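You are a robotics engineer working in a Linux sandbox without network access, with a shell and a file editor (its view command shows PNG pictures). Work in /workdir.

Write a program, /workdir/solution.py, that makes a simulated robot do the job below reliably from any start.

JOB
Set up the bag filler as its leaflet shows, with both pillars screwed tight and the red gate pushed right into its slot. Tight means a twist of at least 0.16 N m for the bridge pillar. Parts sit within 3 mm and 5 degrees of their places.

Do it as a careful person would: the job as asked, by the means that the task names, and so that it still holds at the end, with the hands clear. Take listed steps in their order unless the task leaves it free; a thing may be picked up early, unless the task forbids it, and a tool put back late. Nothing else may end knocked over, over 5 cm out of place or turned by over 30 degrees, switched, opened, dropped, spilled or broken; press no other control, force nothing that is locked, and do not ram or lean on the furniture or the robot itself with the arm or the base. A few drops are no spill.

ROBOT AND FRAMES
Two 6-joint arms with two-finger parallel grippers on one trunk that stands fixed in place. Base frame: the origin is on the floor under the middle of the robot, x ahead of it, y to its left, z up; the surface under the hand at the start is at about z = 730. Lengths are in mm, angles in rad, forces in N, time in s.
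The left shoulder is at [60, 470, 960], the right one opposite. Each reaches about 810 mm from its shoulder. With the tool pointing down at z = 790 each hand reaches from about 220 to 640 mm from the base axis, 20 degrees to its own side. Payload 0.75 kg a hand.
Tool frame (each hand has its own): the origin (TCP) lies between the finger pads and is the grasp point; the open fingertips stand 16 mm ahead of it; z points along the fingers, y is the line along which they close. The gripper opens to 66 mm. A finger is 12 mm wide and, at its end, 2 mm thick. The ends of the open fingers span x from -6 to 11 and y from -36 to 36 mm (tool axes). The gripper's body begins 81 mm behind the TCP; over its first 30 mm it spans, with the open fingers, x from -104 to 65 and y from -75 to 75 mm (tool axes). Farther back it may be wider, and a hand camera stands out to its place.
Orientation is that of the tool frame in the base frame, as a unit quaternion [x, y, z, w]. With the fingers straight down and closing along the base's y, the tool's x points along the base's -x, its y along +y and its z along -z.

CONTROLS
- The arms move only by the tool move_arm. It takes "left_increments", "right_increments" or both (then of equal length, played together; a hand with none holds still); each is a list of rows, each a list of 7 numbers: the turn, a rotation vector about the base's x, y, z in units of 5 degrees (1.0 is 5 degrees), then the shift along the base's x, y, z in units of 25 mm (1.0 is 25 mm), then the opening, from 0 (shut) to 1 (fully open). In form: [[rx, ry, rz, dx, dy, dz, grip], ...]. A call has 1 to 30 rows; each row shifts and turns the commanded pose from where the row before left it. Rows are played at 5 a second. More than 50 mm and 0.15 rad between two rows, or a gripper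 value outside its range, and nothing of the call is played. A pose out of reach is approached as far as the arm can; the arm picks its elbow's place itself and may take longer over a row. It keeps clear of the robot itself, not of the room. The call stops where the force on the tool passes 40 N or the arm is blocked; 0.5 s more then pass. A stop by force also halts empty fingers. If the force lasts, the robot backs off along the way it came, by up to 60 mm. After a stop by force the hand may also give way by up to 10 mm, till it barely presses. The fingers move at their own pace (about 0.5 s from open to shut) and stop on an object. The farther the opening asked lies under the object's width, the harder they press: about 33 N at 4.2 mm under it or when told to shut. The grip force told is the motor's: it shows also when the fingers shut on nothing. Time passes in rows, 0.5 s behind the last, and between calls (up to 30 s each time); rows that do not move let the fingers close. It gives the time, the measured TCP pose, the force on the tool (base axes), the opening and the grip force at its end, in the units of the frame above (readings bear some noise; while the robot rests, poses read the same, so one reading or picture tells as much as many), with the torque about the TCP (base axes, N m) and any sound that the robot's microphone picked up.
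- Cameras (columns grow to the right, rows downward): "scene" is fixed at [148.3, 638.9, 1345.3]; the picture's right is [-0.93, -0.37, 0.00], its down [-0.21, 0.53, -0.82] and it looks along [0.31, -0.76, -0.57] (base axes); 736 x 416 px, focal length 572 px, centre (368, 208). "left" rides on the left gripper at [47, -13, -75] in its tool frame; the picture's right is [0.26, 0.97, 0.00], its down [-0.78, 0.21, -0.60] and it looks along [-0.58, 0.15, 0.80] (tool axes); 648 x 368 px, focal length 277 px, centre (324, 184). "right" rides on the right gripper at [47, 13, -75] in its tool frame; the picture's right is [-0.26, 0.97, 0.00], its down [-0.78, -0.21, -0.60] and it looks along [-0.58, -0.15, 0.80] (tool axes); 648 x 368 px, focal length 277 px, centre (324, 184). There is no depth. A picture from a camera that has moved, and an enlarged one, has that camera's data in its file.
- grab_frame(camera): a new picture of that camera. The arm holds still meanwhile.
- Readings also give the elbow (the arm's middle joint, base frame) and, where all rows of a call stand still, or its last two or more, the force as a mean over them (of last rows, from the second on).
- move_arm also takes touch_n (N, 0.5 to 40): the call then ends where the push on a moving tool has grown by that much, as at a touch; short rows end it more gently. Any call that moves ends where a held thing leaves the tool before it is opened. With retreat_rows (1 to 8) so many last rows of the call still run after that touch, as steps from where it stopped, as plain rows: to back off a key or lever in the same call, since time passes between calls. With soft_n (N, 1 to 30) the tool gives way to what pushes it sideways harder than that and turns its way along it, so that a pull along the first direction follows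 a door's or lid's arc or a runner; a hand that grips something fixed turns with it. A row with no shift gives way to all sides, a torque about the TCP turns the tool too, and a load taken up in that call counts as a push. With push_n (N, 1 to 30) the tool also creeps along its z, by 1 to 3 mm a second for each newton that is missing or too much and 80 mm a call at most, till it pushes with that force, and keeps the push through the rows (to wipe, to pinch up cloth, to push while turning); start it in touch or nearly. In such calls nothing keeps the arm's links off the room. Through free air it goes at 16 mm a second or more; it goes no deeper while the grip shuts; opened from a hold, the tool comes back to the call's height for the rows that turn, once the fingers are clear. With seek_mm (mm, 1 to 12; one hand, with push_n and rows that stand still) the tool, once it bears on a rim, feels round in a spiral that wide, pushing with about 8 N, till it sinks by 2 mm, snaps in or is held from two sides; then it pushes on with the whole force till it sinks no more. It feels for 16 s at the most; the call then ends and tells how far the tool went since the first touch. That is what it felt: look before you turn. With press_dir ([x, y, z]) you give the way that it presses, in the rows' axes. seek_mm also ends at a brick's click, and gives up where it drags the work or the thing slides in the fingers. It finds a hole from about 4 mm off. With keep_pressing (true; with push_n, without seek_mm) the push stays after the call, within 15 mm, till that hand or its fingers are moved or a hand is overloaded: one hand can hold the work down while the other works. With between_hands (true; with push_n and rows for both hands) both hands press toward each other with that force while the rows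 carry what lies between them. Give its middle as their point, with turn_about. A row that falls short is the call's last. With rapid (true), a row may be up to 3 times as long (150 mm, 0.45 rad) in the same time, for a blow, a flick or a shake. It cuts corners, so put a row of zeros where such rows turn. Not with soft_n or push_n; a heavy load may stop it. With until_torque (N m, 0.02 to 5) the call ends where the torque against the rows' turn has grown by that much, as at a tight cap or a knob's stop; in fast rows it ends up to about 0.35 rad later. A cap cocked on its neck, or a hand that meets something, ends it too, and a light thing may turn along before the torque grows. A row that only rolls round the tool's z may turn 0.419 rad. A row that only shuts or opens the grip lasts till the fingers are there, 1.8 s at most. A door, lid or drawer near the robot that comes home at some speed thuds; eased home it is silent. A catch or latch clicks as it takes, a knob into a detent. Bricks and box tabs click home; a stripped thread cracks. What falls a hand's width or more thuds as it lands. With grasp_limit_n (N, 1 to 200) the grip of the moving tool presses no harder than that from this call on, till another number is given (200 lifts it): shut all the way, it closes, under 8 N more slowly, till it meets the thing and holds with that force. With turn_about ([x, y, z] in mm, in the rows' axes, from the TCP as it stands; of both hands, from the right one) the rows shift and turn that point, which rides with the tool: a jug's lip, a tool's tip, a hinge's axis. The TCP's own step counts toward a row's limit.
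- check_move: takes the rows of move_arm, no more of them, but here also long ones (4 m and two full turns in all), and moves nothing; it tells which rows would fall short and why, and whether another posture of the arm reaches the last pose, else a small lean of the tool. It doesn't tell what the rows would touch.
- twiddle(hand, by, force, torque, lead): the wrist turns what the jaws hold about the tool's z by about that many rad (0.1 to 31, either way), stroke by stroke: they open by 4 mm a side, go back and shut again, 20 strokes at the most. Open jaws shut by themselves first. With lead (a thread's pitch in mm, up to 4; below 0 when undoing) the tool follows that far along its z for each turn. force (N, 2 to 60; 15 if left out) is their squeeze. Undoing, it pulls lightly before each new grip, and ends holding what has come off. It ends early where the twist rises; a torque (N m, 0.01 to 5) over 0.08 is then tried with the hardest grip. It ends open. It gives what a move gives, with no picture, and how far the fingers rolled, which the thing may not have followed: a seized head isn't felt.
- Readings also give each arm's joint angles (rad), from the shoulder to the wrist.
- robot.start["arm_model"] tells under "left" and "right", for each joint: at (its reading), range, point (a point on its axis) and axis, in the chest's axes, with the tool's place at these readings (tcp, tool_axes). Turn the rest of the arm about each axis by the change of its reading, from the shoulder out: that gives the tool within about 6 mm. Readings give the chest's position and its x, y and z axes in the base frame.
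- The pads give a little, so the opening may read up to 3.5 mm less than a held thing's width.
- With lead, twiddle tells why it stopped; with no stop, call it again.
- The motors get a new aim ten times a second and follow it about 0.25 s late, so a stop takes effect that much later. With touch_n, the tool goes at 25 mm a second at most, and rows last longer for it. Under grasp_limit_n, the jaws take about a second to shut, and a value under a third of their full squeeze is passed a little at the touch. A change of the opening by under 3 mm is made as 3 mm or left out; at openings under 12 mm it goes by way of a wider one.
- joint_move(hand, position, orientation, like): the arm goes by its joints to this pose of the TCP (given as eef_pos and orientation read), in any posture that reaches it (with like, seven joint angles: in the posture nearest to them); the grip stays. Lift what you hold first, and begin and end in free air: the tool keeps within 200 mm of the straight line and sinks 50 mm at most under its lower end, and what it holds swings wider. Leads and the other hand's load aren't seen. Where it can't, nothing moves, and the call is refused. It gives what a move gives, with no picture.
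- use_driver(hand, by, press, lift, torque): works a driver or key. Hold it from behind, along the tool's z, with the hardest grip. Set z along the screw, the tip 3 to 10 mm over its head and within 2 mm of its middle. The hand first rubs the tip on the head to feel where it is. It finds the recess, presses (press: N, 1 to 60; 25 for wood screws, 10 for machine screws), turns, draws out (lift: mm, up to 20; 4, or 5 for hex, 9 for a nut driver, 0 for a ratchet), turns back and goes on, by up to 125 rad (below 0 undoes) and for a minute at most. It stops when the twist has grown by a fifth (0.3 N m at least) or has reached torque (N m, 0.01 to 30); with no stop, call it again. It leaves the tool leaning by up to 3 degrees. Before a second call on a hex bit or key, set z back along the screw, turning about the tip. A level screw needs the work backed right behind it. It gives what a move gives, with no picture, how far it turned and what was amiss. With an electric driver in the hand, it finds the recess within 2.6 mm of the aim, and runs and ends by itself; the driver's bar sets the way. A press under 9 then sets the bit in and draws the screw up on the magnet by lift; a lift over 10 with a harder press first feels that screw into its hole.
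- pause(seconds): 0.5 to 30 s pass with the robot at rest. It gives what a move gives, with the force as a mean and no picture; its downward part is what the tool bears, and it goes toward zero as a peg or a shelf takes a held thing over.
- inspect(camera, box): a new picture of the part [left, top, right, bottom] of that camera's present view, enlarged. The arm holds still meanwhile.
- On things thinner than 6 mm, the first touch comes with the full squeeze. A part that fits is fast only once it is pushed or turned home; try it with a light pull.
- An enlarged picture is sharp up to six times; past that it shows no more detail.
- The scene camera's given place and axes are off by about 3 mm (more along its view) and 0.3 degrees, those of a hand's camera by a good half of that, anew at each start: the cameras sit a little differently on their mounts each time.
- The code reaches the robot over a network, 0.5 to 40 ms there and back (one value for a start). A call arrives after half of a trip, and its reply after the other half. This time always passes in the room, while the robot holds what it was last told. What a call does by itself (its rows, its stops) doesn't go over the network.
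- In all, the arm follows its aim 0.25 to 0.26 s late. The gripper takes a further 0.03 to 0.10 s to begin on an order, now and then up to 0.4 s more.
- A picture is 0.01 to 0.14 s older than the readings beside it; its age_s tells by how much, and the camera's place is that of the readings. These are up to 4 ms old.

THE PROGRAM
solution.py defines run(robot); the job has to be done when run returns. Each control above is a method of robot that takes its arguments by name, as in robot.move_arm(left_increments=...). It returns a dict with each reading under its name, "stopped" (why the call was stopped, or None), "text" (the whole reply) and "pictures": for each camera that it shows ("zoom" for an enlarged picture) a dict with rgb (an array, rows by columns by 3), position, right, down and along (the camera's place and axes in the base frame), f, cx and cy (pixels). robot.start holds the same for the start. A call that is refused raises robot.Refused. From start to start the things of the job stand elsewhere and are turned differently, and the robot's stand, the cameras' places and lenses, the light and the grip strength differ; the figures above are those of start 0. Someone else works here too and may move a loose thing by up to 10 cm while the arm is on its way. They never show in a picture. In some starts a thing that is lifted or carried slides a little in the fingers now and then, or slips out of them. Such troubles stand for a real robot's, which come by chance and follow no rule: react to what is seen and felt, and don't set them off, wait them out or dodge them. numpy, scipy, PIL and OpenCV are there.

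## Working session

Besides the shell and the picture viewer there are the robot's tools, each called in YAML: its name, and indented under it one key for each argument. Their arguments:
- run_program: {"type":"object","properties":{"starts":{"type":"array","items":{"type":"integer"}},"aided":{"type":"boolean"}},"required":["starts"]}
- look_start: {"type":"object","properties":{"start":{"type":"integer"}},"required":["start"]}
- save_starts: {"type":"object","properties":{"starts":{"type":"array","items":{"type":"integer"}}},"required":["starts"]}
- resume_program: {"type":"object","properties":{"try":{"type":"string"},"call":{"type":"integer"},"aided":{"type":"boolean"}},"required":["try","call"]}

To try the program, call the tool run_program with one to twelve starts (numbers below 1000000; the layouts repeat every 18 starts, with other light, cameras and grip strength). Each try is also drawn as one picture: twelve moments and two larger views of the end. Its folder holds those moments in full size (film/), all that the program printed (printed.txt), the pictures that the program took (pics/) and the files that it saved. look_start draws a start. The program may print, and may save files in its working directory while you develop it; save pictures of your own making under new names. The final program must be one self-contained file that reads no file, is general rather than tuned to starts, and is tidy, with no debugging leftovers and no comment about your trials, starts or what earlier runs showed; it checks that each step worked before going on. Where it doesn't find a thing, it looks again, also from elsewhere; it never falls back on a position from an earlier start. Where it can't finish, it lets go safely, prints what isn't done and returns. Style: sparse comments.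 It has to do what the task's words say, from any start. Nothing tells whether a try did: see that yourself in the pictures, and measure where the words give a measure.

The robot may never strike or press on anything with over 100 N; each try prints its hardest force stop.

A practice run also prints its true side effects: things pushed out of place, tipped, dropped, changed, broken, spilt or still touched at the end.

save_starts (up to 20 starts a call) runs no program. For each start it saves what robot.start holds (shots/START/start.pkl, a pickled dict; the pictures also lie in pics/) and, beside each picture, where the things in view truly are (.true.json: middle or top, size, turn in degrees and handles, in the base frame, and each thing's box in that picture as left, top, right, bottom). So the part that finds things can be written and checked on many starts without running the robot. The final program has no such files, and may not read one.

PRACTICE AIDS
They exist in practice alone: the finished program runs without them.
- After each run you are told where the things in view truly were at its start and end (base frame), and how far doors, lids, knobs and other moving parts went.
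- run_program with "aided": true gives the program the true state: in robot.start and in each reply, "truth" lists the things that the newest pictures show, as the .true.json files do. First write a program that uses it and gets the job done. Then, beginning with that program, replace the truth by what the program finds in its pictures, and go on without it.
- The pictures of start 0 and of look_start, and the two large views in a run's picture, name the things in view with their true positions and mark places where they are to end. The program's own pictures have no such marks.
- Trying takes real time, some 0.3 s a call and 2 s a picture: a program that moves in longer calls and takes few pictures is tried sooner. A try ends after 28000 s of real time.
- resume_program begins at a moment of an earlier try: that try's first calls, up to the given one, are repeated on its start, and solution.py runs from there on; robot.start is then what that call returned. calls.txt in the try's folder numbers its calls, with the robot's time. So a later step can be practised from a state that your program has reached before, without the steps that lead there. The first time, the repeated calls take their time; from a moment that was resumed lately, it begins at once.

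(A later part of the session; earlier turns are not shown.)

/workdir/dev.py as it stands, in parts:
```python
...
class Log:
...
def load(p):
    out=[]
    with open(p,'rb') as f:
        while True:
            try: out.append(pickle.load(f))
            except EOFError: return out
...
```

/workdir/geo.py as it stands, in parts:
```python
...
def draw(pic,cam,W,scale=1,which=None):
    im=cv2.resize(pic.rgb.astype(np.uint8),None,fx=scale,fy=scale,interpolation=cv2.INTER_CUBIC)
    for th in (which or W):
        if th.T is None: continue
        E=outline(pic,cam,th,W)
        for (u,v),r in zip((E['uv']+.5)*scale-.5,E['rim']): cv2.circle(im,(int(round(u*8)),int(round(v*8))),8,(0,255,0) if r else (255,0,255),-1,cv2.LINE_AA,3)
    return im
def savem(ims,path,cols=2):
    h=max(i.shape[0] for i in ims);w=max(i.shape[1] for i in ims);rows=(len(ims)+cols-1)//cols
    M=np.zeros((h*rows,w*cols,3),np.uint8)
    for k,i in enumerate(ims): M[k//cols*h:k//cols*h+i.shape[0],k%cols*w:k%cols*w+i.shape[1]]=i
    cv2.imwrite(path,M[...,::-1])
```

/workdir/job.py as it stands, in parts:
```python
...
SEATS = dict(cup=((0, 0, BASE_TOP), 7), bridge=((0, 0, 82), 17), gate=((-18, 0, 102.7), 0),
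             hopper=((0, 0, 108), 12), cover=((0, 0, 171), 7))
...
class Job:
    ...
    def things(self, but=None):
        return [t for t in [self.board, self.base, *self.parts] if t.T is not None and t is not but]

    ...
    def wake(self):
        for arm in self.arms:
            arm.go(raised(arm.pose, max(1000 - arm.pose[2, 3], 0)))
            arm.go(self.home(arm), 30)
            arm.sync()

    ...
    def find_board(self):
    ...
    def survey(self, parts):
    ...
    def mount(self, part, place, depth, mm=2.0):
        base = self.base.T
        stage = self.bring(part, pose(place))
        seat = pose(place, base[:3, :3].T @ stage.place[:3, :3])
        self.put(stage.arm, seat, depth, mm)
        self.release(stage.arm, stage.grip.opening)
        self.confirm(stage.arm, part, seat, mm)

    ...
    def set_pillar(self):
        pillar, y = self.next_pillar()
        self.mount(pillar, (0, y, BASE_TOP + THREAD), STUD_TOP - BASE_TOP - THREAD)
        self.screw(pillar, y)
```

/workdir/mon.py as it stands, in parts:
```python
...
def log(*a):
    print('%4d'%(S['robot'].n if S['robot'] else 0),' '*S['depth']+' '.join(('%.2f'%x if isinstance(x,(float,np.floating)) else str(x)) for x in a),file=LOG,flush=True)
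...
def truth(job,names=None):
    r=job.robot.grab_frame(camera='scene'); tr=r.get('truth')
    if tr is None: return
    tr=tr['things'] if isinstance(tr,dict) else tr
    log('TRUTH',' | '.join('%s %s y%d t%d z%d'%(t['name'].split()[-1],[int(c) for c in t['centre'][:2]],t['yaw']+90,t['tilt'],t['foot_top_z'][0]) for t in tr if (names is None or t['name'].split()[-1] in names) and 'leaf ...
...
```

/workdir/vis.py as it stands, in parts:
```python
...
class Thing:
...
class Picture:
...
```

```bash
cd /workdir && cat job.py; cat mon.py; cat solution.py; cat ed.py
```

```text
from plan import *

BASE_ON_BOARD = pose((60, 0, 0))
HOLDERS = dict(pillar=[(100, 155, 0), (100, 215, 0)], hopper=[(90, -190, 8)], gate=[(-44, 228, 12)])
# Each part's place on the base, and how deep it goes into what takes it.
SEATS = dict(cup=((0, 0, BASE_TOP), 7), bridge=((0, 0, 82), 17), gate=((-18, 0, 102.7), 0),
             hopper=((0, 0, 108), 12), cover=((0, 0, 171), 7))
PITCH, THREAD = 1.25, 5.4
COARSE, FINE = (14, 9, 6, 4, 2.5), (6, 4, 2.5)


class Lost(Trouble):
    pass


class Job:
    def __init__(self, robot):
        self.robot = robot
        self.arms = [Arm(robot, side) for side in ("left", "right")]
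        self.board, self.base, self.cup, self.bridge, self.gate, self.hopper, self.cover, *self.pillars = (
            Thing(name, SHAPES[name]) for name in ("board", "base", "cup", "bridge", "gate", "hopper", "cover", "pillar", "pillar"))
        self.parts = [self.bridge, self.cover, self.gate, self.hopper, self.cup, *self.pillars]
        self.mounted, self.walls, self.busy = {}, [], None

    def things(self, but=None):
        return [t for t in [self.board, self.base, *self.parts] if t.T is not None and t is not but]

    def obstacles(self, but=None):
        return self.things(but) + self.walls

    def home(self, arm):
        return pose((300, arm.sign * 410, 1010), aim(0, 0))

    def travel(self, arm, goal):
        if self.busy not in (None, arm):
            self.travel(self.busy, self.home(self.busy))
        self.busy = arm
        self.check(arm, arm.run(plan_route(arm, goal, self.obstacles(arm.held))))

    def check(self, arm, reply):
        if reply["stopped"]:
            raise Trouble("the %s arm was stopped: %s" % (arm.side, reply["stopped"]))

    def wake(self):
        for arm in self.arms:
            arm.go(raised(arm.pose, max(1000 - arm.pose[2, 3], 0)))
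            arm.go(self.home(arm), 30)
            arm.sync()

    def board_views(self):
        yield Picture(self.robot.start["pictures"]["scene"])
        yield Picture(self.robot.grab_frame(camera="scene")["pictures"]["scene"])
        for x, y in ((400, 120), (400, -120), (320, 200), (320, -200), (460, 250), (460, -250)):
            arm = self.arms[int(y < 0)]
            arm.go(in_reach(arm, pose((x, y, 1010), aim(-arm.sign * .4, 0))), 30)
            pic = arm.picture()
            arm.go(self.home(arm), 30)
            yield pic

    def find_board(self):
        for pic in self.board_views():
            best = .6, None
            for T in likely_places([(pic, pic.told)], self.base, BOARD_TOP, [], 2):
                base = Thing("base", self.base.shape, T)
                fit_thing([(pic, pic.told)], base, [], COARSE, (10, 10, .1, 1e-3, 1e-3, .1))
                pair = [base, Thing("board", self.board.shape, base.T @ inv(BASE_ON_BOARD))]
                cam, _, share, count = fit_camera([pic], pic.told, pair, pair, (12, 9) + FINE, (15, .04))
                if share > best[0] and count > 150:
                    turn = rot(EZ * gap(pic.told, cam)[5])
                    at = pic.told[:3, 3] + turn @ (base.T[:3, 3] - cam[:3, 3])
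                    best = share, flat(at[0], at[1], BOARD_TOP, yaw_of(turn @ base.T[:3, :3]))
            if best[1] is not None:
                self.base.T, self.board.T = best[1], best[1] @ inv(BASE_ON_BOARD)
                table = Thing("table", [Box(None, (-900, -900, -90), (900, 900, -9))], self.board.T)
                leaflet = Thing("leaflet", [Box(None, (0, -600, -50), (300, 600, 320))], self.board.T @ pose((168, 0, 0), rot(EY * .42)))
                self.walls = [table, leaflet]
                return
        raise Trouble("the board was not found")

    def look(self, arm, shaken=False):
        """Takes a picture, and learns from it where the hand, its load and the base are."""
        pic = arm.picture()
        if arm.held:
            self.see_hold(arm, pic)
        things, guess = self.things(), arm.pose @ arm.mount
        anchors = [self.board] if shaken else [self.board, self.base, *self.mounted]
        for wide in (len(arm.sights) < 2, True):
            cam = slide_to_fit(pic, guess, anchors, things, 40 if not arm.sights else 16) if wide else guess
            cam, H, share, count = fit_camera([pic], cam, anchors, things, COARSE if wide else FINE,
                                              (15, .05) if wide else (4, .015), guess)
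            if share > .55 and count > 20:
                true, M = cam @ inv(arm.mount), np.eye(6)
                M[:3, 3:] = np.cross(np.eye(3), cam[:3, 3] - true[:3, 3]).T
                arm.learn(true, M.T @ H @ M)
                break
        view = pic, arm.pose @ arm.mount
        if arm.held:
            arm.held.T = arm.pose @ arm.hold
        self.follow_base(view, 3 if shaken else .4)
        return view

    def follow_base(self, view, mm):
        before = self.base.T
        share, count = fit_thing([view], self.base, self.things(), COARSE if mm > 1 else FINE, (mm, mm, 1e-3, 1e-6, 1e-6, mm / 100))
        if share < .55 or count < 30:
            self.base.T = before
        for part, seat in self.mounted.items():
            part.T = self.base.T @ seat

    def see_hold(self, arm, pic):
        for reaches in (FINE if arm.hold is not arm.first_hold else COARSE, (30, 20) + COARSE):
            part = Thing(arm.held.name, arm.held.shape, arm.hold)
            share, count = fit_thing([(pic, arm.mount)], part, [], reaches, (2, .4, 2, .04, .04, .04),
                                     apply(inv(arm.first_hold), PAD), arm.first_hold)
            if share > .55 and count > 15:
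                arm.hold = part.T
                return
        raise Lost("the %s is not in the hand" % arm.held.name)

    def fit_standing(self, views, part, reaches, mm):
        lean = .05 if part is self.bridge else 1e-4
        return fit_thing(views, part, self.things(), reaches, (mm, mm, min(mm, 6), lean, lean, mm / 50), (0, 0, LEVELS[part.name]))

    def spot(self, views, part):
        """Searches the pictures for a part that stands somewhere on or by the board."""
        part.T = None
        others, best = self.things(), (0, None)
        guesses = [self.board.T @ pose(p) for p in HOLDERS.get(part.name, [])]
        for T in guesses + likely_places(views, part, BOARD_TOP, others, 4):
            part.T = T
            share, count = self.fit_standing(views, part, COARSE, 10)
            clear = clearance(apply(part.T, [(0, 0, LEVELS[part.name])]), others[1:]) > 5
            if clear and count > 25 and share > max(best[0], .55):
                best = share, part.T
        part.T = best[1]

    def survey(self, parts):
        for part in parts:
            part.T = None
        views = []
        rounds = ([(x, y) for y in (190, 60, -60, -190) for x in ((-130, 0) if abs(y) > 100 else (-110,))],
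                  [(x, y) for y in (260, 130, 0, -130, -260) for x in (-190, -60, 70)])
        for spots in rounds:
            for x, y in spots:
                at = apply(self.board.T, (x, y, 250))
                arm = self.arms[int(at[1] < 0)]
                self.travel(arm, in_reach(arm, pose(at, aim(-arm.sign * .25, 0))))
                views.append(self.look(arm))
            for part in parts:
                if part.T is None:
                    self.spot(views, part)
            if all(part.T is not None for part in parts):
                return
        raise Trouble("not found: " + ", ".join(part.name for part in parts if part.T is None))

    def watch(self, arm, part, mm):
        """Looks at a standing part again and takes in where it is now."""
        before = part.T
        share, count = self.fit_standing([self.look(arm)], part, COARSE if mm > 2 else FINE, mm)
        if share < .5 or count < 15:
            part.T = before
            raise Lost("the %s is no longer where it was" % part.name)

    def vantage(self, arm, T, back=110):
        """A free pose behind T from which the hand's camera shows what is at T."""
        for up in range(0, 200, 20):
            goal = in_reach(arm, raised(T @ pose(-EZ * back), up))
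            if clearance(apply(goal, hand_points(66)), self.obstacles()) > 22:
                break
        return goal

    def pick(self, part, stage):
        arm, part.T = stage.arm, stage.pick
        self.travel(arm, self.vantage(arm, part.T @ stage.tool))
        self.watch(arm, part, 6)
        arm.set_grip(stage.grip.opening)
        self.travel(arm, raised(part.T @ stage.tool, LIFT))
        self.watch(arm, part, 3)
        arm.settle(raised(part.T @ stage.tool, LIFT), PAD, 1.5, .02, (1, 1, .2))
        self.check(arm, arm.go(part.T @ stage.tool, 8))
        self.watch(arm, part, 1)
        arm.settle(part.T @ stage.tool, PAD, .6, .012, (1, 1, .6))
        arm.set_grip(0, grasp_limit_n=200)
        if not -5 < arm.width - stage.grip.width < 3:
            raise Lost("the fingers missed the %s" % part.name)
        arm.held = part
        arm.hold = arm.first_hold = inv(arm.pose) @ part.T
        self.check(arm, arm.go(raised(arm.pose, LIFT - 8), 6))
        self.look(arm)

    def advance(self, arm, at, start, end, lag=4.5, step=2.5):
        """Goes along at(s) from start to end until something holds the hand back; gives the s reached."""
        last, way = arm.q, unit(at(1)[:3, 3] - at(0)[:3, 3])
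        for s in np.linspace(start, end, int(abs(start - end) / step) + 2)[1:]:
            q = arm.joints_for(at(s))
            self.check(arm, arm.play(arm.trace([q], last)))
            last, reached = q, (arm.pose[:3, 3] - at(0)[:3, 3]) @ way
            if reached - s > lag:
                break
        return reached

    def line_up(self, arm, goal, point, mm=.45, rad=.008, care=(1, 1, .4)):
        """Looks and corrects in turn until a point of the held part is seen at its place."""
        for _ in range(4):
            self.look(arm)
            tip = apply(arm.hold, point)
            miss = gap(goal() @ pose(tip), arm.pose @ pose(tip))
            if np.linalg.norm(miss[:3] * care) < mm * 1.3 and np.linalg.norm(miss[3:]) < rad * 1.5:
                return
            arm.settle(goal(), tip, mm, rad, care)

    def put(self, arm, seat, depth, enough=1.5):
        """Lowers the held part to a pose on the base's frame, of which the last depth is a close fit."""
        def at(height):
            return raised(self.base.T @ seat, height) @ inv(arm.hold)

        self.travel(arm, at(max(depth + 18, LIFT - 10)))
        self.look(arm)
        for _ in range(4):
            self.check(arm, arm.go(at(depth + 4), 6))
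            self.line_up(arm, lambda: at(depth + 4), (0, 0, 0), *((.45, .008) if depth else (1.5, .01)))
            if self.advance(arm, at, depth + 4, -3.5) < enough:
                return
            self.look(arm)
            if gap(arm.pose, at(0))[2] < enough:
                return
        raise Trouble("the %s does not go in" % arm.held.name)

    def release(self, arm, opening):
        arm.relax()
        part, arm.held = arm.held, None
        part.T = arm.pose @ arm.hold
        arm.set_grip(opening)
        self.check(arm, arm.go(raised(arm.pose, LIFT - 5), 8))

    def bring(self, part, seat):
        """Gets a part into a hand that can take it to its seat; gives that stage."""
        stages = plan_move(self.arms, part, self.base.T @ seat, self.board, self.obstacles(part))[1]
        if stages and len(stages) > 1:
            self.pick(part, stages[0])
            self.put(stages[0].arm, inv(self.base.T) @ stages[0].place, 0, 3)
            self.release(stages[0].arm, stages[0].grip.opening)
            part.T = stages[0].place
            self.watch(stages[0].arm, part, 4)
            stages = [plan_stage(self.arms, part, part.T, self.base.T @ seat, self.obstacles(part), 24)]
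        if not stages or not stages[0]:
            raise Trouble("no arm can carry the %s" % part.name)
        self.pick(part, stages[0])
        return stages[0]

    def confirm(self, arm, part, seat, mm=1.5, rad=.04):
        """Checks by eye that a part sits at its place."""
        view = self.look(arm)
        part.T = self.base.T @ seat
        share, count = fit_thing([view], part, self.things(), COARSE, (3, 3, 3, .04, .04, .04), (0, 0, LEVELS[part.name]))
        miss = gap(part.T, self.base.T @ seat)
        if share < .5 or count < 15:
            raise Lost("the %s is not seen at its place" % part.name)
        if np.linalg.norm(miss[:3]) > mm or np.linalg.norm(miss[3:]) > rad:
            raise Trouble("the %s does not sit at its place" % part.name)
        self.mounted[part] = inv(self.base.T) @ part.T

    def mount(self, part, place, depth, mm=2.0):
        base = self.base.T
        stage = self.bring(part, pose(place))
        seat = pose(place, base[:3, :3].T @ stage.place[:3, :3])
        self.put(stage.arm, seat, depth, mm)
        self.release(stage.arm, stage.grip.opening)
        self.confirm(stage.arm, part, seat, mm)

    def next_pillar(self):
        """The loose pillar and the free stud that make the easiest pair."""
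        studs = [y for y in (-STUD_Y, STUD_Y) if not any(abs(self.mounted[p][1, 3] - y) < 9 for p in self.pillars if p in self.mounted)]
        loose = [p for p in self.pillars if p not in self.mounted]
        costs = [plan_move(self.arms, p, self.base.T @ pose((0, studs[0], BASE_TOP + THREAD)), self.board, self.obstacles(p))[0]
                 for p in loose]
        return loose[int(np.argmin(costs))], studs[0]

    def twist(self, arm):
        return -arm.moment @ arm.pose[:3, 2]

    def screw(self, pillar, y):
        stud = pose((0, y, BASE_TOP))
        arm, tool, heading, sweep = plan_strokes(self.arms, self.base.T @ stud, self.obstacles(pillar))
        height = THREAD

        def hand(turned, press=0.0):
            return self.base.T @ stud @ flat(0, 0, height - press, heading - turned) @ tool

        def swing(a, b, press=0.0):
            angles = np.linspace(a, b, int(abs(b - a) / .11) + 2)[1:]
            qs = [arm.joints_for(hand(angle, press)) for angle in angles]
            self.check(arm, arm.play(arm.trace(qs, arm.joints_for(hand(a, press)) if press else None)))

        self.travel(arm, raised(hand(sweep), LIFT))
        arm.set_grip(40)
        self.look(arm)
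        arm.settle(raised(hand(sweep), LIFT), PAD, 1.5, .02, (1, 1, .2))
        self.check(arm, arm.go(hand(sweep), 8))
        self.look(arm)
        swing(sweep, sweep / 2)
        self.look(arm)
        back_from = sweep / 2
        for _ in range(int(2 * THREAD / PITCH * 2 * np.pi / sweep)):
            swing(back_from, 0)
            view = self.look(arm, shaken=True)
            seen = Thing("pillar", pillar.shape, self.base.T @ stud @ pose(EZ * height))
            share, count = fit_thing([view], seen, self.things(pillar), FINE, (.5, .5, 2, .005, .005, .005), (0, 0, 60))
            if share < .5:
                raise Lost("the pillar is no longer on its stud")
            height = float(np.clip(seen.T[2, 3] - BOARD_TOP - BASE_TOP, 0, THREAD + 1))
            self.mounted[pillar] = stud @ pose(EZ * height)
            arm.settle(hand(0), PAD, .5, .02, (1, 1, .2))
            arm.set_grip(0, grasp_limit_n=12)
            arm.follow([hand(0, 3)], free=False)
            swing(0, .15, 3)
            if self.twist(arm) > .14 and height < 1.5 and self.tighten(arm, hand):
                break
            swing(.15, sweep, 3)
            arm.relax()
            arm.set_grip(40)
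            back_from = sweep
        else:
            raise Trouble("the pillar does not come tight")
        arm.relax()
        arm.set_grip(40)
        self.check(arm, arm.go(raised(arm.pose, LIFT - 5), 8))
        self.look(arm, shaken=True)
        del self.mounted[pillar]
        self.confirm(arm, pillar, stud)

    def tighten(self, arm, hand):
        arm.set_grip(0, grasp_limit_n=200)
        last = arm.joints_for(hand(.15, 3))
        for angle in np.arange(.15, .45, .012):
            q = arm.joints_for(hand(angle, 9))
            self.check(arm, arm.play(arm.trace([q], last)))
            last = q
            if self.twist(arm) > .32:
                return True
        return False

    def set_pillar(self):
        pillar, y = self.next_pillar()
        self.mount(pillar, (0, y, BASE_TOP + THREAD), STUD_TOP - BASE_TOP - THREAD)
        self.screw(pillar, y)
"""Development monitor: wraps the job's methods to log what they do."""
import sys,time,traceback,functools
from dev import *
import job as J, vis as V, arm as A, plan as P
from job import *
from geo import draw,savem
def deg(d): return np.r_[d[:3],np.degrees(d[3:])]
LOG=open('mon.txt','w'); S=dict(n=0,depth=0,robot=None)
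def log(*a):
    print('%4d'%(S['robot'].n if S['robot'] else 0),' '*S['depth']+' '.join(('%.2f'%x if isinstance(x,(float,np.floating)) else str(x)) for x in a),file=LOG,flush=True)
def wrap(obj,name,after=None,before=None):
    f=getattr(obj,name)
    @functools.wraps(f)
    def g(*a,**k):
        st=before(*a,**k) if before else None
        S['depth']+=1
        try: r=f(*a,**k)
        except Exception as e:
            log('!!',name,type(e).__name__,e); raise
        finally: S['depth']-=1
        if after: after(st,r,*a,**k)
        return r
    setattr(obj,name,g)
def truth(job,names=None):
    r=job.robot.grab_frame(camera='scene'); tr=r.get('truth')
    if tr is None: return
    tr=tr['things'] if isinstance(tr,dict) else tr
    log('TRUTH',' | '.join('%s %s y%d t%d z%d'%(t['name'].split()[-1],[int(c) for c in t['centre'][:2]],t['yaw']+90,t['tilt'],t['foot_top_z'][0]) for t in tr if (names is None or t['name'].split()[-1] in names) and 'leaflet' not in t['name']))
fits=[]
wrap(J,'fit_camera',lambda st,r,*a,**k: fits.append('cam %.2f/%d'%r[2:]))
wrap(J,'fit_thing',lambda st,r,*a,**k: fits.append('%s %.2f/%d'%(a[1].name,*r)))
def take():
    s=' '.join(fits[-8:]); fits.clear(); return s
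def look_b(job,arm,*a,**k): fits.clear(); return arm.pose,arm.hold,job.base.T
def look_a(st,r,job,arm,*a,**k):
    S['n']+=1; cv2.imwrite('o%03d.jpg'%S['n'],draw(r[0],r[1],job.things())[...,::-1])
    log('look',S['n'],arm.side[0],arm.pose[:3,3].round(1),'surp',deg(gap(arm.pose,st[0])),'base',deg(gap(job.base.T,st[2]))[[0,1,5]],take(),*(['hold',deg(gap(arm.hold@pose(apply(inv(arm.first_hold),PAD)),arm.first_hold@pose(apply(inv(arm.first_hold),PAD))))] if arm.held else []))
wrap(Job,'look',look_a,look_b)
wrap(Job,'watch',lambda st,r,job,arm,part,*a,**k: log('watch',part.name,part.T[:3,3],'moved',deg(gap(part.T,st)),take()),lambda job,arm,part,*a,**k: part.T)
wrap(Job,'spot',lambda st,r,job,views,part,*a,**k: log('spot',part.name,None if part.T is None else (part.T[:3,3],round(np.degrees(yaw_of(part.T)))),take()))
wrap(Job,'find_board',lambda st,r,job: log('board',job.board.T[:3,3],np.degrees(yaw_of(job.board.T)),take()))
wrap(Arm,'settle',lambda st,r,arm,*a,**k: log('settle',S['robot'].n-st,deg(r)),lambda *a,**k:S['robot'].n)
wrap(Arm,'set_grip',lambda st,r,arm,w,**k: log('grip',w,arm.width,arm.squeeze,'shift',deg(gap(arm.pose,st))),lambda arm,*a,**k:arm.pose)
def play_a(st,r,arm,*a,**k):
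    if r['stopped'] or r.get('sound'): log('** stopped',r['stopped'],'sound',r.get('sound'))
wrap(Arm,'play',play_a)
wrap(Job,'advance',lambda st,r,job,arm,at,a,b,*c,**k: log('advance',a,'->',b,'reached',r,'off',deg(gap(arm.pose,at(r))),'F',arm.force))
wrap(Job,'twist',lambda st,r,job,arm: log('twist',r,'F',arm.force,'M',arm.moment))
def conf_a(st,r,job,arm,part,seat,*a,**k): log('confirm',part.name,deg(gap(part.T,job.base.T@seat)),take()); truth(job,('base',part.name))
wrap(Job,'confirm',conf_a)
def stg(s): return '%s t%d w%d az%d>%d to %s cost %.1f'%(s.arm.side,round(np.degrees(np.arccos(np.clip(-s.tool[2,2],-1,1)))),s.grip.width,np.degrees(yaw_of(s.pick)+s.grip.heading),np.degrees(yaw_of(s.place)+s.grip.heading),s.place[:3,3].round(),s.cost)
wrap(Job,'pick',None,lambda job,part,s: log('PICK',part.name,stg(s)))
wrap(J,'plan_strokes',lambda st,r,*a: log('STROKES',r[0].side,round(np.degrees(np.arccos(np.clip(-r[1][2,2],-1,1)))),np.degrees(r[2]),np.degrees(r[3])))
for n in('put','release','screw','survey','tighten'): wrap(Job,n,None,lambda *a,n=n,**k: log(n.upper()))
def start(robot):
    S['robot']=Log(robot); return S['robot']
import sys; sys.path.insert(0,'/workdir')
from mon import *
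def run(robot):
    job=Job(start(robot))
    try:
        job.wake(); job.find_board(); job.survey(job.parts); truth(job)
        job.set_pillar(); job.set_pillar()
        job.mount(job.cup,*SEATS['cup']); job.mount(job.bridge,*SEATS['bridge'])
    except Exception: log(traceback.format_exc()); print('failed')
    truth(job)
"""usage: python3 ed.py < patch ; blocks: @@ file \n old \n ==== \n new"""
import sys
ok=True
for blk in sys.stdin.read().split('@@ ')[1:]:
    f,rest=blk.split('\n',1); old,new=rest.split('====\n',1); s=open(f.strip()).read()
    if '\n....\n' in old:
        a,b=old.split('....\n'); i=s.find(a); j=s.find(b,i+len(a)) if i>=0 else -1
        if s.count(a)!=1 or j<0: print('FAIL range',f,repr(a[:60]),s.count(a)); ok=False; continue
        s=s[:i]+new+s[j+len(b):]
    elif s.count(old)!=1: print('FAIL',f,s.count(old),repr(old[:70])); ok=False; continue
    else: s=s.replace(old,new)
    open(f.strip(),'w').write(s)
print('ok' if ok else 'ERRORS')
```

```bash
cd /workdir && cat dev.py exp.py geo.py last.sh mont.py; tail -40 runs/015_start3/mon.txt; cat runs/015_start3/calls.txt | sed -n '478,510p' | cut -c1-200; ls runs/015_start3 | head -100
```

```text
import numpy as np, pickle
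from scipy.spatial.transform import Rotation as Ro
np.set_printoptions(precision=2,suppress=True,linewidth=200)
class Log:
    def __init__(s,robot):
        s.r=robot; s.start=robot.start; s.Refused=robot.Refused; s.f=open('log.pkl','wb'); s.n=0
        s.put('start',{},robot.start)
    def put(s,name,k,r):
        pickle.dump((name,k,r),s.f); s.f.flush()
    def __getattr__(s,name):
        def f(**k):
            s.n+=1
            r=getattr(s.r,name)(**k); s.put(name,k,r); return r
        return f
def load(p):
    out=[]
    with open(p,'rb') as f:
        while True:
            try: out.append(pickle.load(f))
            except EOFError: return out
D=Ro.from_quat([0,1,0,0])
class Simple:
    def __init__(s,robot):
        s.r=robot; st=robot.start
        s.cmd={h:[np.array(st[h+'_eef_pos']),Ro.from_quat(st[h+'_orientation'])] for h in('left','right')}
    def mv(s,h,p,R=None,g=1,n=None,quiet=True,**k):
        cmd=s.cmd
        p=np.array(p,float); R=cmd[h][1] if R is None else R
        d=p-cmd[h][0]; w=(R*cmd[h][1].inv()).as_rotvec()
        n=n or int(max(1,np.ceil(np.linalg.norm(d)/25),np.ceil(np.linalg.norm(w)/0.12)))
        r=s.r.move_arm(**{h+'_increments':[list(w/n/np.radians(5))+list(d/n/25)+[g]]*n},**k)
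        cmd[h]=[p,R]
        if not quiet or r['stopped']: print(h,p,'t',r['t'],'err',np.array(r[h+'_eef_pos'])-p,np.degrees((Ro.from_quat(r[h+'_orientation'])*R.inv()).as_rotvec()),'F',r[h+'_force'],r[h+'_moment'],r['stopped'])
        return r
def ori(az,tilt,roll=0):
    return Ro.from_euler('z',az,degrees=True)*Ro.from_euler('y',-tilt,degrees=True)*D*Ro.from_euler('z',roll,degrees=True)
def projp(pic,P):
    d=np.atleast_2d(P)-np.array(pic['position']); z=d@np.array(pic['along'])
    return np.c_[pic['cx']+pic['f']*(d@np.array(pic['right']))/z,pic['cy']+pic['f']*(d@np.array(pic['down']))/z]
def rayp(pic,u,v):
    return np.array(pic['along'])+np.array(pic['right'])*(u-pic['cx'])/pic['f']+np.array(pic['down'])*(v-pic['cy'])/pic['f']
def atz(pic,u,v,z):
    d=rayp(pic,u,v);o=np.array(pic['position']); return o+d*(z-o[2])/d[2]
from dev import *; from arm import *; from geo import draw,savem,world
import json
def truthof(st):
    th={}
    for c in ['scene','left','right']:
        for t in json.load(open(f'/workdir/shots/{st}/pics/000_{c}.true.json'))['things']: th[(t['name'],tuple(t['centre']))]=t
    return list(th.values())
def deg(d): return np.r_[d[:3],np.degrees(d[3:])]
class X:
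    def __init__(s,robot,st):
        s.robot=Log(robot); s.L=Arm(s.robot,'left'); s.R=Arm(s.robot,'right'); s.W=world(truthof(st),SHAPES); s.n=0
        s.T={t.name:t for t in s.W}; s.P=sorted([t for t in s.W if t.name=='pillar'],key=lambda t:t.T[1,3])
        for a in(s.L,s.R):
            a.go(pose((330,a.sign*350,1000),aim(0,0)),35); a.sync()
    def truth(s,name=None):
        r=s.robot.grab_frame(camera='scene'); tr=r['truth']; tr=tr['things'] if isinstance(tr,dict) else tr
        for t in tr:
            if name is None or name in t['name']: print('   truth',t['name'],t['centre'],t['yaw'],t['tilt'],t['foot_top_z'])
        return r
    def zoom(s,P,w=62):
        u,v=projp(s.robot.start['pictures']['scene'],P)[0]
        return s.robot.inspect(camera='scene',box=[int(u-w),int(v-w*0.565),int(u+w),int(v+w*0.565)])
    def look(s,a,tag=''):
        p=a.picture(); guess=a.pose@a.mount
        use=[w for w in s.W if w.name in('base','board')]
        if a.held: a.held.T=a.pose@a.hold
        cam=guess if a.sights else slide_to_fit(p,guess,use,s.W,30)
        cam,H,share,count=fit_camera([p],cam,use,s.W,[6,4,3,2.5] if len(a.sights)>1 else [12,8,6,4,3,2.5],(15,.05),guess)
        true=cam@inv(a.mount); M=np.eye(6); r=cam[:3,3]-true[:3,3]; M[:3,3:]=np.cross(np.eye(3),r).T
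        print('look',tag,a.side,true[:3,3],'surprise',deg(gap(true,a.pose)),round(share,2),count)
        a.learn(true,M.T@H@M)
        if a.held:
            a.held.T=true@a.hold
            sc=fit_thing([(p,cam)],a.held,s.W,[12,8,5,3,2.5],[3,3,3,.05,.05,.05],apply(inv(a.hold),[0,0,0])); new=inv(true)@a.held.T
            print('   in hand',deg(gap(new,a.hold)),sc,'tcp in part',inv(new)[:3,3],'part',a.held.T[:3,3],np.degrees(a.held.T[:2,2])); a.hold=new
        s.n+=1; cv2.imwrite(f'o{s.n:03d}.png',draw(p,cam,s.W)[...,::-1]); return p,cam
from vis import *
PAR=dict(base_x=50,base_y=95,base_h=14,base_r=2,base_z0=1,ring_o=30,ring_i=26.5,ring_h=20,stud_r=4,stud_y=68,stud_c=1,stud_t=28,
 board_x=160,board_y=270,
 rack_x0=80,rack_x1=120,rack_y0=133,rack_y1=237,rack_h=16,st_x=90,st_y=-190,st_w=30,st_h=20,
 rb_x0=-100,rb_x1=-50,rb_y0=40,rb_y1=50,rb_h=18,
 rg_x0=-81,rg_x1=-73,rg_x2=-34,rg_x3=-26,rg_y=25,rg_h=12,rg_h2=12,
 p_r=12,p_r2=12,p_m=45,p_h=80,p_pin=6,p_c=95,p_t=4.5,p_top=99,
 c_r0=25.5,c_r1=24,c_ri=22,c_h=38,
 b_x=15,b_y=83,b_z0=18,b_z1=32,b_w=23,b_wy=23,b_zb=16.5,b_top=38,b_bore=15.7,b_hole=6.4,b_hy=68,b_lip=-33,b_ly=22.5,b_lz=21,b_sy=17.5,b_sz=25,b_sp=15,
 g_x0=-29,g_x1=37,g_y=17,g_t=3,g_hx0=-37,g_hx1=-29,g_hy=14,g_h=24,g_hz=0,g_r=1.5,
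 h_r=42,h_ri=39.5,h_z2=53,h_z1=19,h_n=18,h_top=70,
 v_r=43,v_z0=6,v_z1=9,v_k0=10.5,v_k1=12,v_kz=26,v_k2=9.7,v_top=30,v_p=38)
def shapes(q):
    class O: pass
    p=O(); p.__dict__.update(q)
    S={}
    S['base']=[Box(BLUE,(-p.base_x,-p.base_y,p.base_z0),(p.base_x,p.base_y,p.base_h),p.base_r),Lathe(BLUE,[(p.ring_o,p.base_h),(p.ring_o,p.ring_h)],circles=[(p.ring_i,p.ring_h)])]+[Lathe(METAL,[(p.stud_r,p.base_h),(p.stud_r,p.stud_t-p.stud_c),(p.stud_r-p.stud_c,p.stud_t)],at=(0,s*p.stud_y),smooth=(1,2)) for s in(-1,1)]
    S['board']=[Box(GREY,(-p.board_x,-p.board_y,-1),(p.board_x,p.board_y,0)),Box(WOOD,(p.rack_x0,p.rack_y0,0),(p.rack_x1,p.rack_y1,p.rack_h)),Box(WOOD,(p.st_x-p.st_w,p.st_y-p.st_w,0),(p.st_x+p.st_w,p.st_y+p.st_w,p.st_h)),
      Box(WOOD,(p.rb_x0,p.rb_y0,0),(p.rb_x1,p.rb_y1,p.rb_h),1),Box(WOOD,(p.rb_x0,-p.rb_y1,0),(p.rb_x1,-p.rb_y0,p.rb_h),1),
      Box(WOOD,(p.rg_x0,228-p.rg_y,0),(p.rg_x1,228+p.rg_y,p.rg_h),1),Box(WOOD,(p.rg_x2,228-p.rg_y,0),(p.rg_x3,228+p.rg_y,p.rg_h2),1)]
    S['pillar']=[Lathe(METAL,[(p.p_r,0),(p.p_r,p.p_m),(p.p_r2,p.p_m+1),(p.p_r2,p.p_h)],smooth=(2,)),Lathe(METAL,[(p.p_pin,p.p_h),(p.p_pin,p.p_c),(p.p_t,p.p_top)],smooth=(1,))]
    S['cup']=[Lathe(METAL,[(p.c_r0,0),(p.c_r1,p.c_h)],circles=[(p.c_ri,p.c_h)])]
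    S['bridge']=[Box(BLUE,(-p.b_x,-p.b_y,p.b_z0),(p.b_x,p.b_y,p.b_z1)),Box(BLUE,(-p.b_w,-p.b_wy,p.b_zb),(p.b_w,p.b_wy,p.b_top)),Box(BLUE,(p.b_lip,-p.b_ly,p.b_zb),(-p.b_w+1,p.b_ly,p.b_lz)),
      Lathe(BLUE,[],circles=[(p.b_bore,p.b_top)])]+[Lathe(BLUE,[],at=(0,s*p.b_hy),circles=[(p.b_hole,p.b_z1)]) for s in(-1,1)]
    S['gate']=[Box(RED,(p.g_x0,-p.g_y,0),(p.g_x1,p.g_y,p.g_t)),Box(RED,(p.g_hx0,-p.g_hy,p.g_hz),(p.g_hx1,p.g_hy,p.g_h),p.g_r)]
    S['hopper']=[Lathe(WHITE,[(p.h_n,12),(p.h_n,p.h_z1),(p.h_r,p.h_z2),(p.h_r,p.h_top)],circles=[(p.h_ri,p.h_top)],smooth=(1,2))]
    S['cover']=[Lathe(YELLOW,[(p.v_r,p.v_z0),(p.v_r,p.v_z1)]),Lathe(YELLOW,[(p.v_k0,p.v_z1),(p.v_k1,p.v_kz),(p.v_k2,p.v_top)],smooth=(1,))]
    return S
def world(truth,S):
    W=[]
    for t in truth:
        n=t['name'].split()[-1]
        if n=='leaflet':continue
        x,y,z=t['centre']; a=np.radians(t['yaw']+90); z=t['foot_top_z'][0] if n!='board' else 739
        T=flat(x,y,z,a)
        if n=='bridge': T=T@pose((5,0,0))
        W.append(Thing(n,S[n],T))
    return W
def draw(pic,cam,W,scale=1,which=None):
    im=cv2.resize(pic.rgb.astype(np.uint8),None,fx=scale,fy=scale,interpolation=cv2.INTER_CUBIC)
    for th in (which or W):
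        if th.T is None: continue
        E=outline(pic,cam,th,W)
        for (u,v),r in zip((E['uv']+.5)*scale-.5,E['rim']): cv2.circle(im,(int(round(u*8)),int(round(v*8))),8,(0,255,0) if r else (255,0,255),-1,cv2.LINE_AA,3)
    return im
def savem(ims,path,cols=2):
    h=max(i.shape[0] for i in ims);w=max(i.shape[1] for i in ims);rows=(len(ims)+cols-1)//cols
    M=np.zeros((h*rows,w*cols,3),np.uint8)
    for k,i in enumerate(ims): M[k//cols*h:k//cols*h+i.shape[0],k%cols*w:k%cols*w+i.shape[1]]=i
    cv2.imwrite(path,M[...,::-1])
#!/bin/bash
# prints the newest run folder for a start
ls -d /workdir/runs/*_start$1 | tail -1
import sys
from PIL import Image
def mont(files,out,cols=2,scale=1.0):
    ims=[Image.open(f).convert('RGB') for f in files]
    ims=[i.resize((int(i.width*scale),int(i.height*scale)),Image.LANCZOS) for i in ims]
    w=max(i.width for i in ims);h=max(i.height for i in ims)
    rows=(len(ims)+cols-1)//cols
    M=Image.new('RGB',(w*cols,h*rows))
    for k,i in enumerate(ims): M.paste(i,((k%cols)*w,(k//cols)*h))
    M.save(out)
if __name__=='__main__':
    mont(sys.argv[4:],sys.argv[1],int(sys.argv[2]),float(sys.argv[3]))
 487  grip 16 16.40 0.10 shift [-0.31  0.52 -0.64 -0.16 -0.15 -0.25]
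 489   look 58 l [349.5 133.5 825.4] surp [-0.36  0.15  0.02  0.1   0.01  0.05] base [0. 0. 0.] cam 0.93/165 base 1.00/12
 489  watch cup [368.87 150.03 738.84] moved [-0.12 -0.12 -0.05  0.   -0.   -0.  ] cup 0.79/141
 489  settle 0 [ 1.36  0.03 -2.28 -0.04  0.16  0.07]
 491   look 59 l [350.1 131.9 777.4] surp [-0.38  0.2   0.11 -0.   -0.02  0.  ] base [0. 0. 0.] cam 0.93/94 base 0.62/15
 491  watch cup [369.12 149.95 738.55] moved [ 0.25 -0.08 -0.29 -0.   -0.   -0.  ] cup 0.91/124
 498  settle 7 [-0.25 -0.03 -0.51 -0.28 -0.1  -0.36]
 499  grip 0 2.50 32.90 shift [ 0.35  0.24 -0.56 -0.04  0.01 -0.02]
 501  look 60 l [352.7 132.8 812.7] surp [-0.21  0.08  0.17  0.02 -0.01  0.07] base [0. 0. 0.] cup 0.60/77 cam 0.94/92 base 0.00/0 hold [ 0.16  0.27 -0.52  0.36  1.04 -0.2 ]
 501 PUT
 503  look 61 l [434.4  -9.1 826.8] surp [-0.74 -0.04  0.1   0.03  0.04 -0.06] base [0.1  0.01 0.06] cup 0.58/75 cam 0.68/186 base 0.81/149 hold [ 0.12  0.24 -0.31  0.44  1.11 -0.17]
 505   !! look Lost the cup is not in the hand
 505  !! put Lost the cup is not in the hand
 505 Traceback (most recent call last):
  File "solution.py", line 8, in run
    job.mount(job.cup,*SEATS['cup']); job.mount(job.bridge,*SEATS['bridge'])
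    ~~~~~~~~~^^^^^^^^^^^^^^^^^^^^^^^
  File "/workdir/job.py", line 267, in mount
    self.put(stage.arm, seat, depth, mm)
    ~~~~~~~~^^^^^^^^^^^^^^^^^^^^^^^^^^^^
  File "/workdir/mon.py", line 17, in g
    try: r=f(*a,**k)
           ~^^^^^^^^
  File "/workdir/job.py", line 221, in put
    self.line_up(arm, lambda: at(depth + 4), (0, 0, 0), *((.45, .008) if depth else (1.5, .01)))
    ~~~~~~~~~~~~^^^^^^^^^^^^^^^^^^^^^^^^^^^^^^^^^^^^^^^^^^^^^^^^^^^^^^^^^^^^^^^^^^^^^^^^^^^^^^^^
  File "/workdir/job.py", line 205, in line_up
    self.look(arm)
    ~~~~~~~~~^^^^^
  File "/workdir/mon.py", line 17, in g
    try: r=f(*a,**k)
           ~^^^^^^^^
  File "/workdir/job.py", line 84, in look
    self.see_hold(arm, pic)
    ~~~~~~~~~~~~~^^^^^^^^^^
  File "/workdir/job.py", line 118, in see_hold
    raise Lost("the %s is not in the hand" % arm.held.name)
job.Lost: the cup is not in the hand

 506 TRUTH cup [458, 3] y-21 t1 z762 | bridge [321, 0] y0 t0 z741 | gate [356, 228] y0 t0 z751 | hopper [491, -190] y0 t0 z747 | cover [351, -190] y0 t0 z739 | pillar [461, 69] y-19 t0 z755 | pillar [460, -67] y-38 t0 z755 | base [460, 1] y0 t0 z739 | board [401, 0] y0 t0 z730
478 666.5 s move_arm
479 667.2 s move_arm
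480 669.0 s move_arm
481 671.0 s move_arm
482 671.0 s grab_frame
483 671.0 s grab_frame
484 671.2 s grab_frame
485 675.2 s move_arm
486 675.2 s grab_frame
487 676.3 s move_arm
488 677.8 s move_arm
489 677.8 s grab_frame
490 679.9 s move_arm
491 679.9 s grab_frame
492 680.7 s move_arm
493 681.4 s move_arm
494 682.1 s move_arm
495 682.9 s move_arm
496 683.6 s move_arm
497 684.3 s move_arm
498 685.0 s move_arm
499 686.0 s move_arm
500 688.1 s move_arm
501 688.1 s grab_frame
502 693.5 s move_arm
503 693.5 s grab_frame
504 695.0 s move_arm
505 695.0 s grab_frame
506 695.0 s grab_frame
calls.txt
film
film.png
log.pkl
mon.txt
o001.jpg
o002.jpg
o003.jpg
o004.jpg
o005.jpg
o006.jpg
o007.jpg
o008.jpg
o009.jpg
o010.jpg
o011.jpg
o012.jpg
o013.jpg
o014.jpg
o015.jpg
o016.jpg
o017.jpg
o018.jpg
o019.jpg
o020.jpg
o021.jpg
o022.jpg
o023.jpg
o024.jpg
o025.jpg
o026.jpg
o027.jpg
o028.jpg
o029.jpg
o030.jpg
o031.jpg
o032.jpg
o033.jpg
o034.jpg
o035.jpg
o036.jpg
o037.jpg
o038.jpg
o039.jpg
o040.jpg
o041.jpg
o042.jpg
o043.jpg
o044.jpg
o045.jpg
o046.jpg
o047.jpg
o048.jpg
o049.jpg
o050.jpg
o051.jpg
o052.jpg
o053.jpg
o054.jpg
o055.jpg
o056.jpg
o057.jpg
o058.jpg
o059.jpg
o060.jpg
o061.jpg
pics
printed.txt
solution.py
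```

View /workdir/runs/015_start3/o060.jpg

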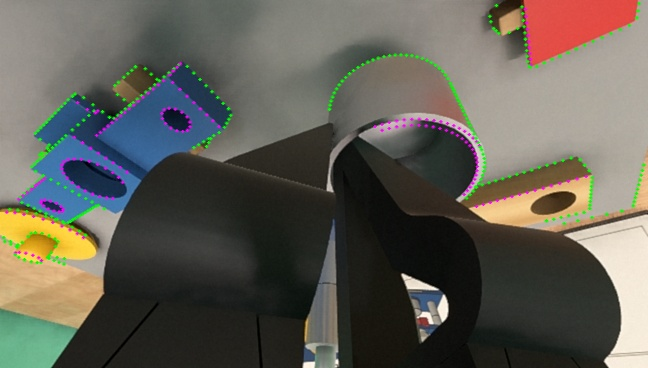

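View /workdir/start0/pics/000_scene.png

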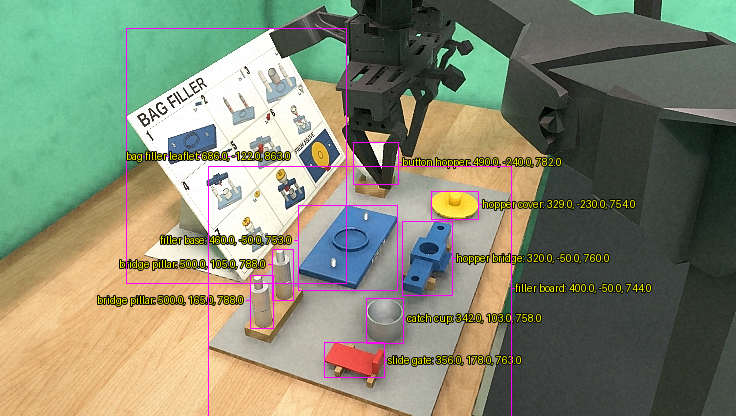

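```bash
cd /workdir && ls runs/015_start3/pics | tail -12; python3 - <<'E'
from PIL import Image
import glob
fs=sorted(glob.glob('/workdir/runs/015_start3/pics/*left.png'))[-3:]
print(fs)
ims=[Image.open(f).crop((290,20,530,230)).resize((600,525),Image.BICUBIC) for f in fs]
M=Image.new('RGB',(1800,525))
for k,i in enumerate(ims): M.paste(i,(600*k,0))
M.save('tmp/a.png')
E
```

```text
536_left.json
536_left.png
538_left.json
538_left.png
548_left.json
548_left.png
550_left.json
550_left.png
552_left.json
552_left.png
553_scene.json
553_scene.png
['/workdir/runs/015_start3/pics/548_left.png', '/workdir/runs/015_start3/pics/550_left.png', '/workdir/runs/015_start3/pics/552_left.png']
```

View /workdir/tmp/a.png

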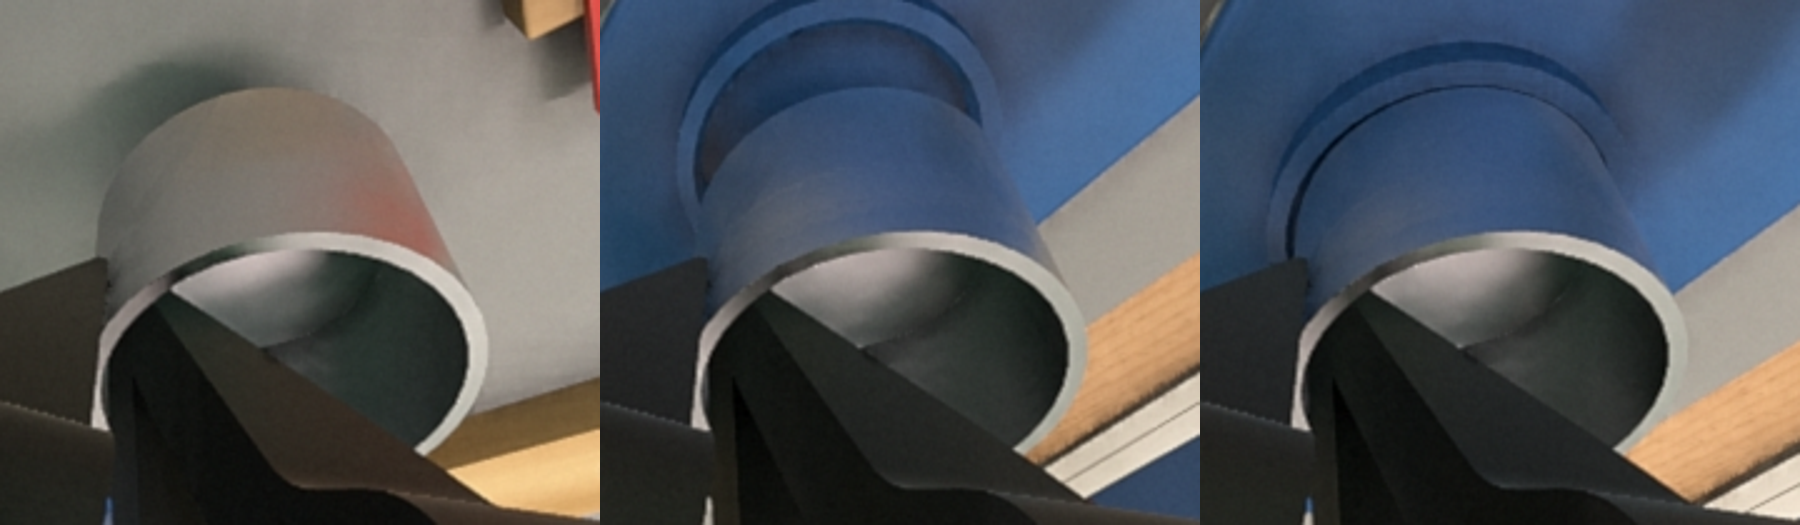

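```bash
cd /workdir && python3 ed.py <<'E'
@@ mon.py
def start(robot):
    S['robot']=Log(robot); return S['robot']
====
def start(robot,n=0):
    S['robot']=Log(robot); S['robot'].n=n; return S['robot']
def save(job):
    r=job.robot; job.robot=None
    for a in job.arms: a.robot=None
    pickle.dump(job,open('state_%d.pkl'%r.n,'wb')); log('STATE',r.n)
    job.robot=r
    for a in job.arms: a.robot=r
def restore(robot,folder,n):
    job=pickle.load(open('/workdir/runs/%s/state_%d.pkl'%(folder,n),'rb')); job.robot=start(robot,n)
    for a in job.arms: a.robot=job.robot
    for t in [job.board,job.base,*job.parts]: t.shape=SHAPES[t.name]
    return job
@@ mon.py
    S['n']+=1; cv2.imwrite('o%03d.jpg'%S['n'],draw(r[0],r[1],job.things())[...,::-1])
====
    S['n']+=1; cv2.imwrite('o%03d.jpg'%S['n'],draw(r[0],r[1],job.things())[...,::-1])
    pickle.dump(dict(rgb=r[0].rgb.astype(np.uint8),f=r[0].f,centre=r[0].centre,blocked=np.packbits(r[0].blocked),cam=r[1],mount=arm.mount,hold=arm.hold,first=arm.first_hold,held=arm.held and arm.held.name,width=arm.width,things=[(t.name,t.T) for t in job.things()]),open('l%03d.pkl'%S['n'],'wb'))
E
cat > lk.py <<'E'
"""offline access to stored looks: python3 lk.py run n [scale [x0 y0 x1 y1]] -> tmp/a.png"""
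import sys,glob; from dev import *; from vis import *; from geo import draw,savem
def folder(run): return sorted(glob.glob('/workdir/runs/%s*'%run))[0]
def look(run,n):
    d=pickle.load(open('%s/l%03d.pkl'%(folder(run),n),'rb'))
    p=Picture(dict(rgb=d['rgb'],f=d['f'],cx=d['centre'][0]+.5,cy=d['centre'][1]+.5,right=EX,down=EY,along=EZ,position=EX*0))
    p.blocked=np.unpackbits(d['blocked'])[:p.blocked.size].reshape(p.blocked.shape)
    return p,d,[Thing(n,SHAPES[n],T) for n,T in d['things']]
if __name__=='__main__':
    s=float(sys.argv[3]) if len(sys.argv)>3 else 1; ims=[]
    for n in sys.argv[2].split(','):
        p,d,W=look(sys.argv[1],int(n)); im=draw(p,d['cam'],W,s)
        if len(sys.argv)>4:
            x0,y0,x1,y1=(int(int(v)*s) for v in sys.argv[4:8]); im=im[y0:y1,x0:x1]
        ims.append(im)
    savem(ims,'/workdir/tmp/a.png',min(len(ims),max(1,int(1900//ims[0].shape[1]))))
E
mkdir -p runs/r015 && cd runs/r015 && cat > rp.py <<'E'
import sys; sys.path.insert(0,'/workdir')
from mon import *
L=load('/workdir/runs/015_start3/log.pkl')
class R:
    start=L[0][2]; Refused=Exception; k=0
    def __getattr__(s,name):
        def f(**kw):
            s.k+=1; assert L[s.k][0]==name,(s.k,name,L[s.k][0]); return L[s.k][2]
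        return f
job=Job(start(R()))
try:
    job.wake(); job.find_board(); job.survey(job.parts); truth(job); save(job)
    job.set_pillar(); save(job); job.set_pillar(); save(job)
    job.mount(job.cup,*SEATS['cup'])
except Exception: log(traceback.format_exc())
E
time python3 rp.py; rm log.pkl; grep STATE mon.txt; tail -3 mon.txt; cd ../..; python3 lk.py r015 60,61 3.5 300 30 520 220
```

```text
ok
  20 STATE 20
 255 STATE 255
 484 STATE 484
    raise Lost("the %s is not in the hand" % arm.held.name)
job.Lost: the cup is not in the hand

real	0m15.389s
user	0m18.815s
sys	0m0.428s
```

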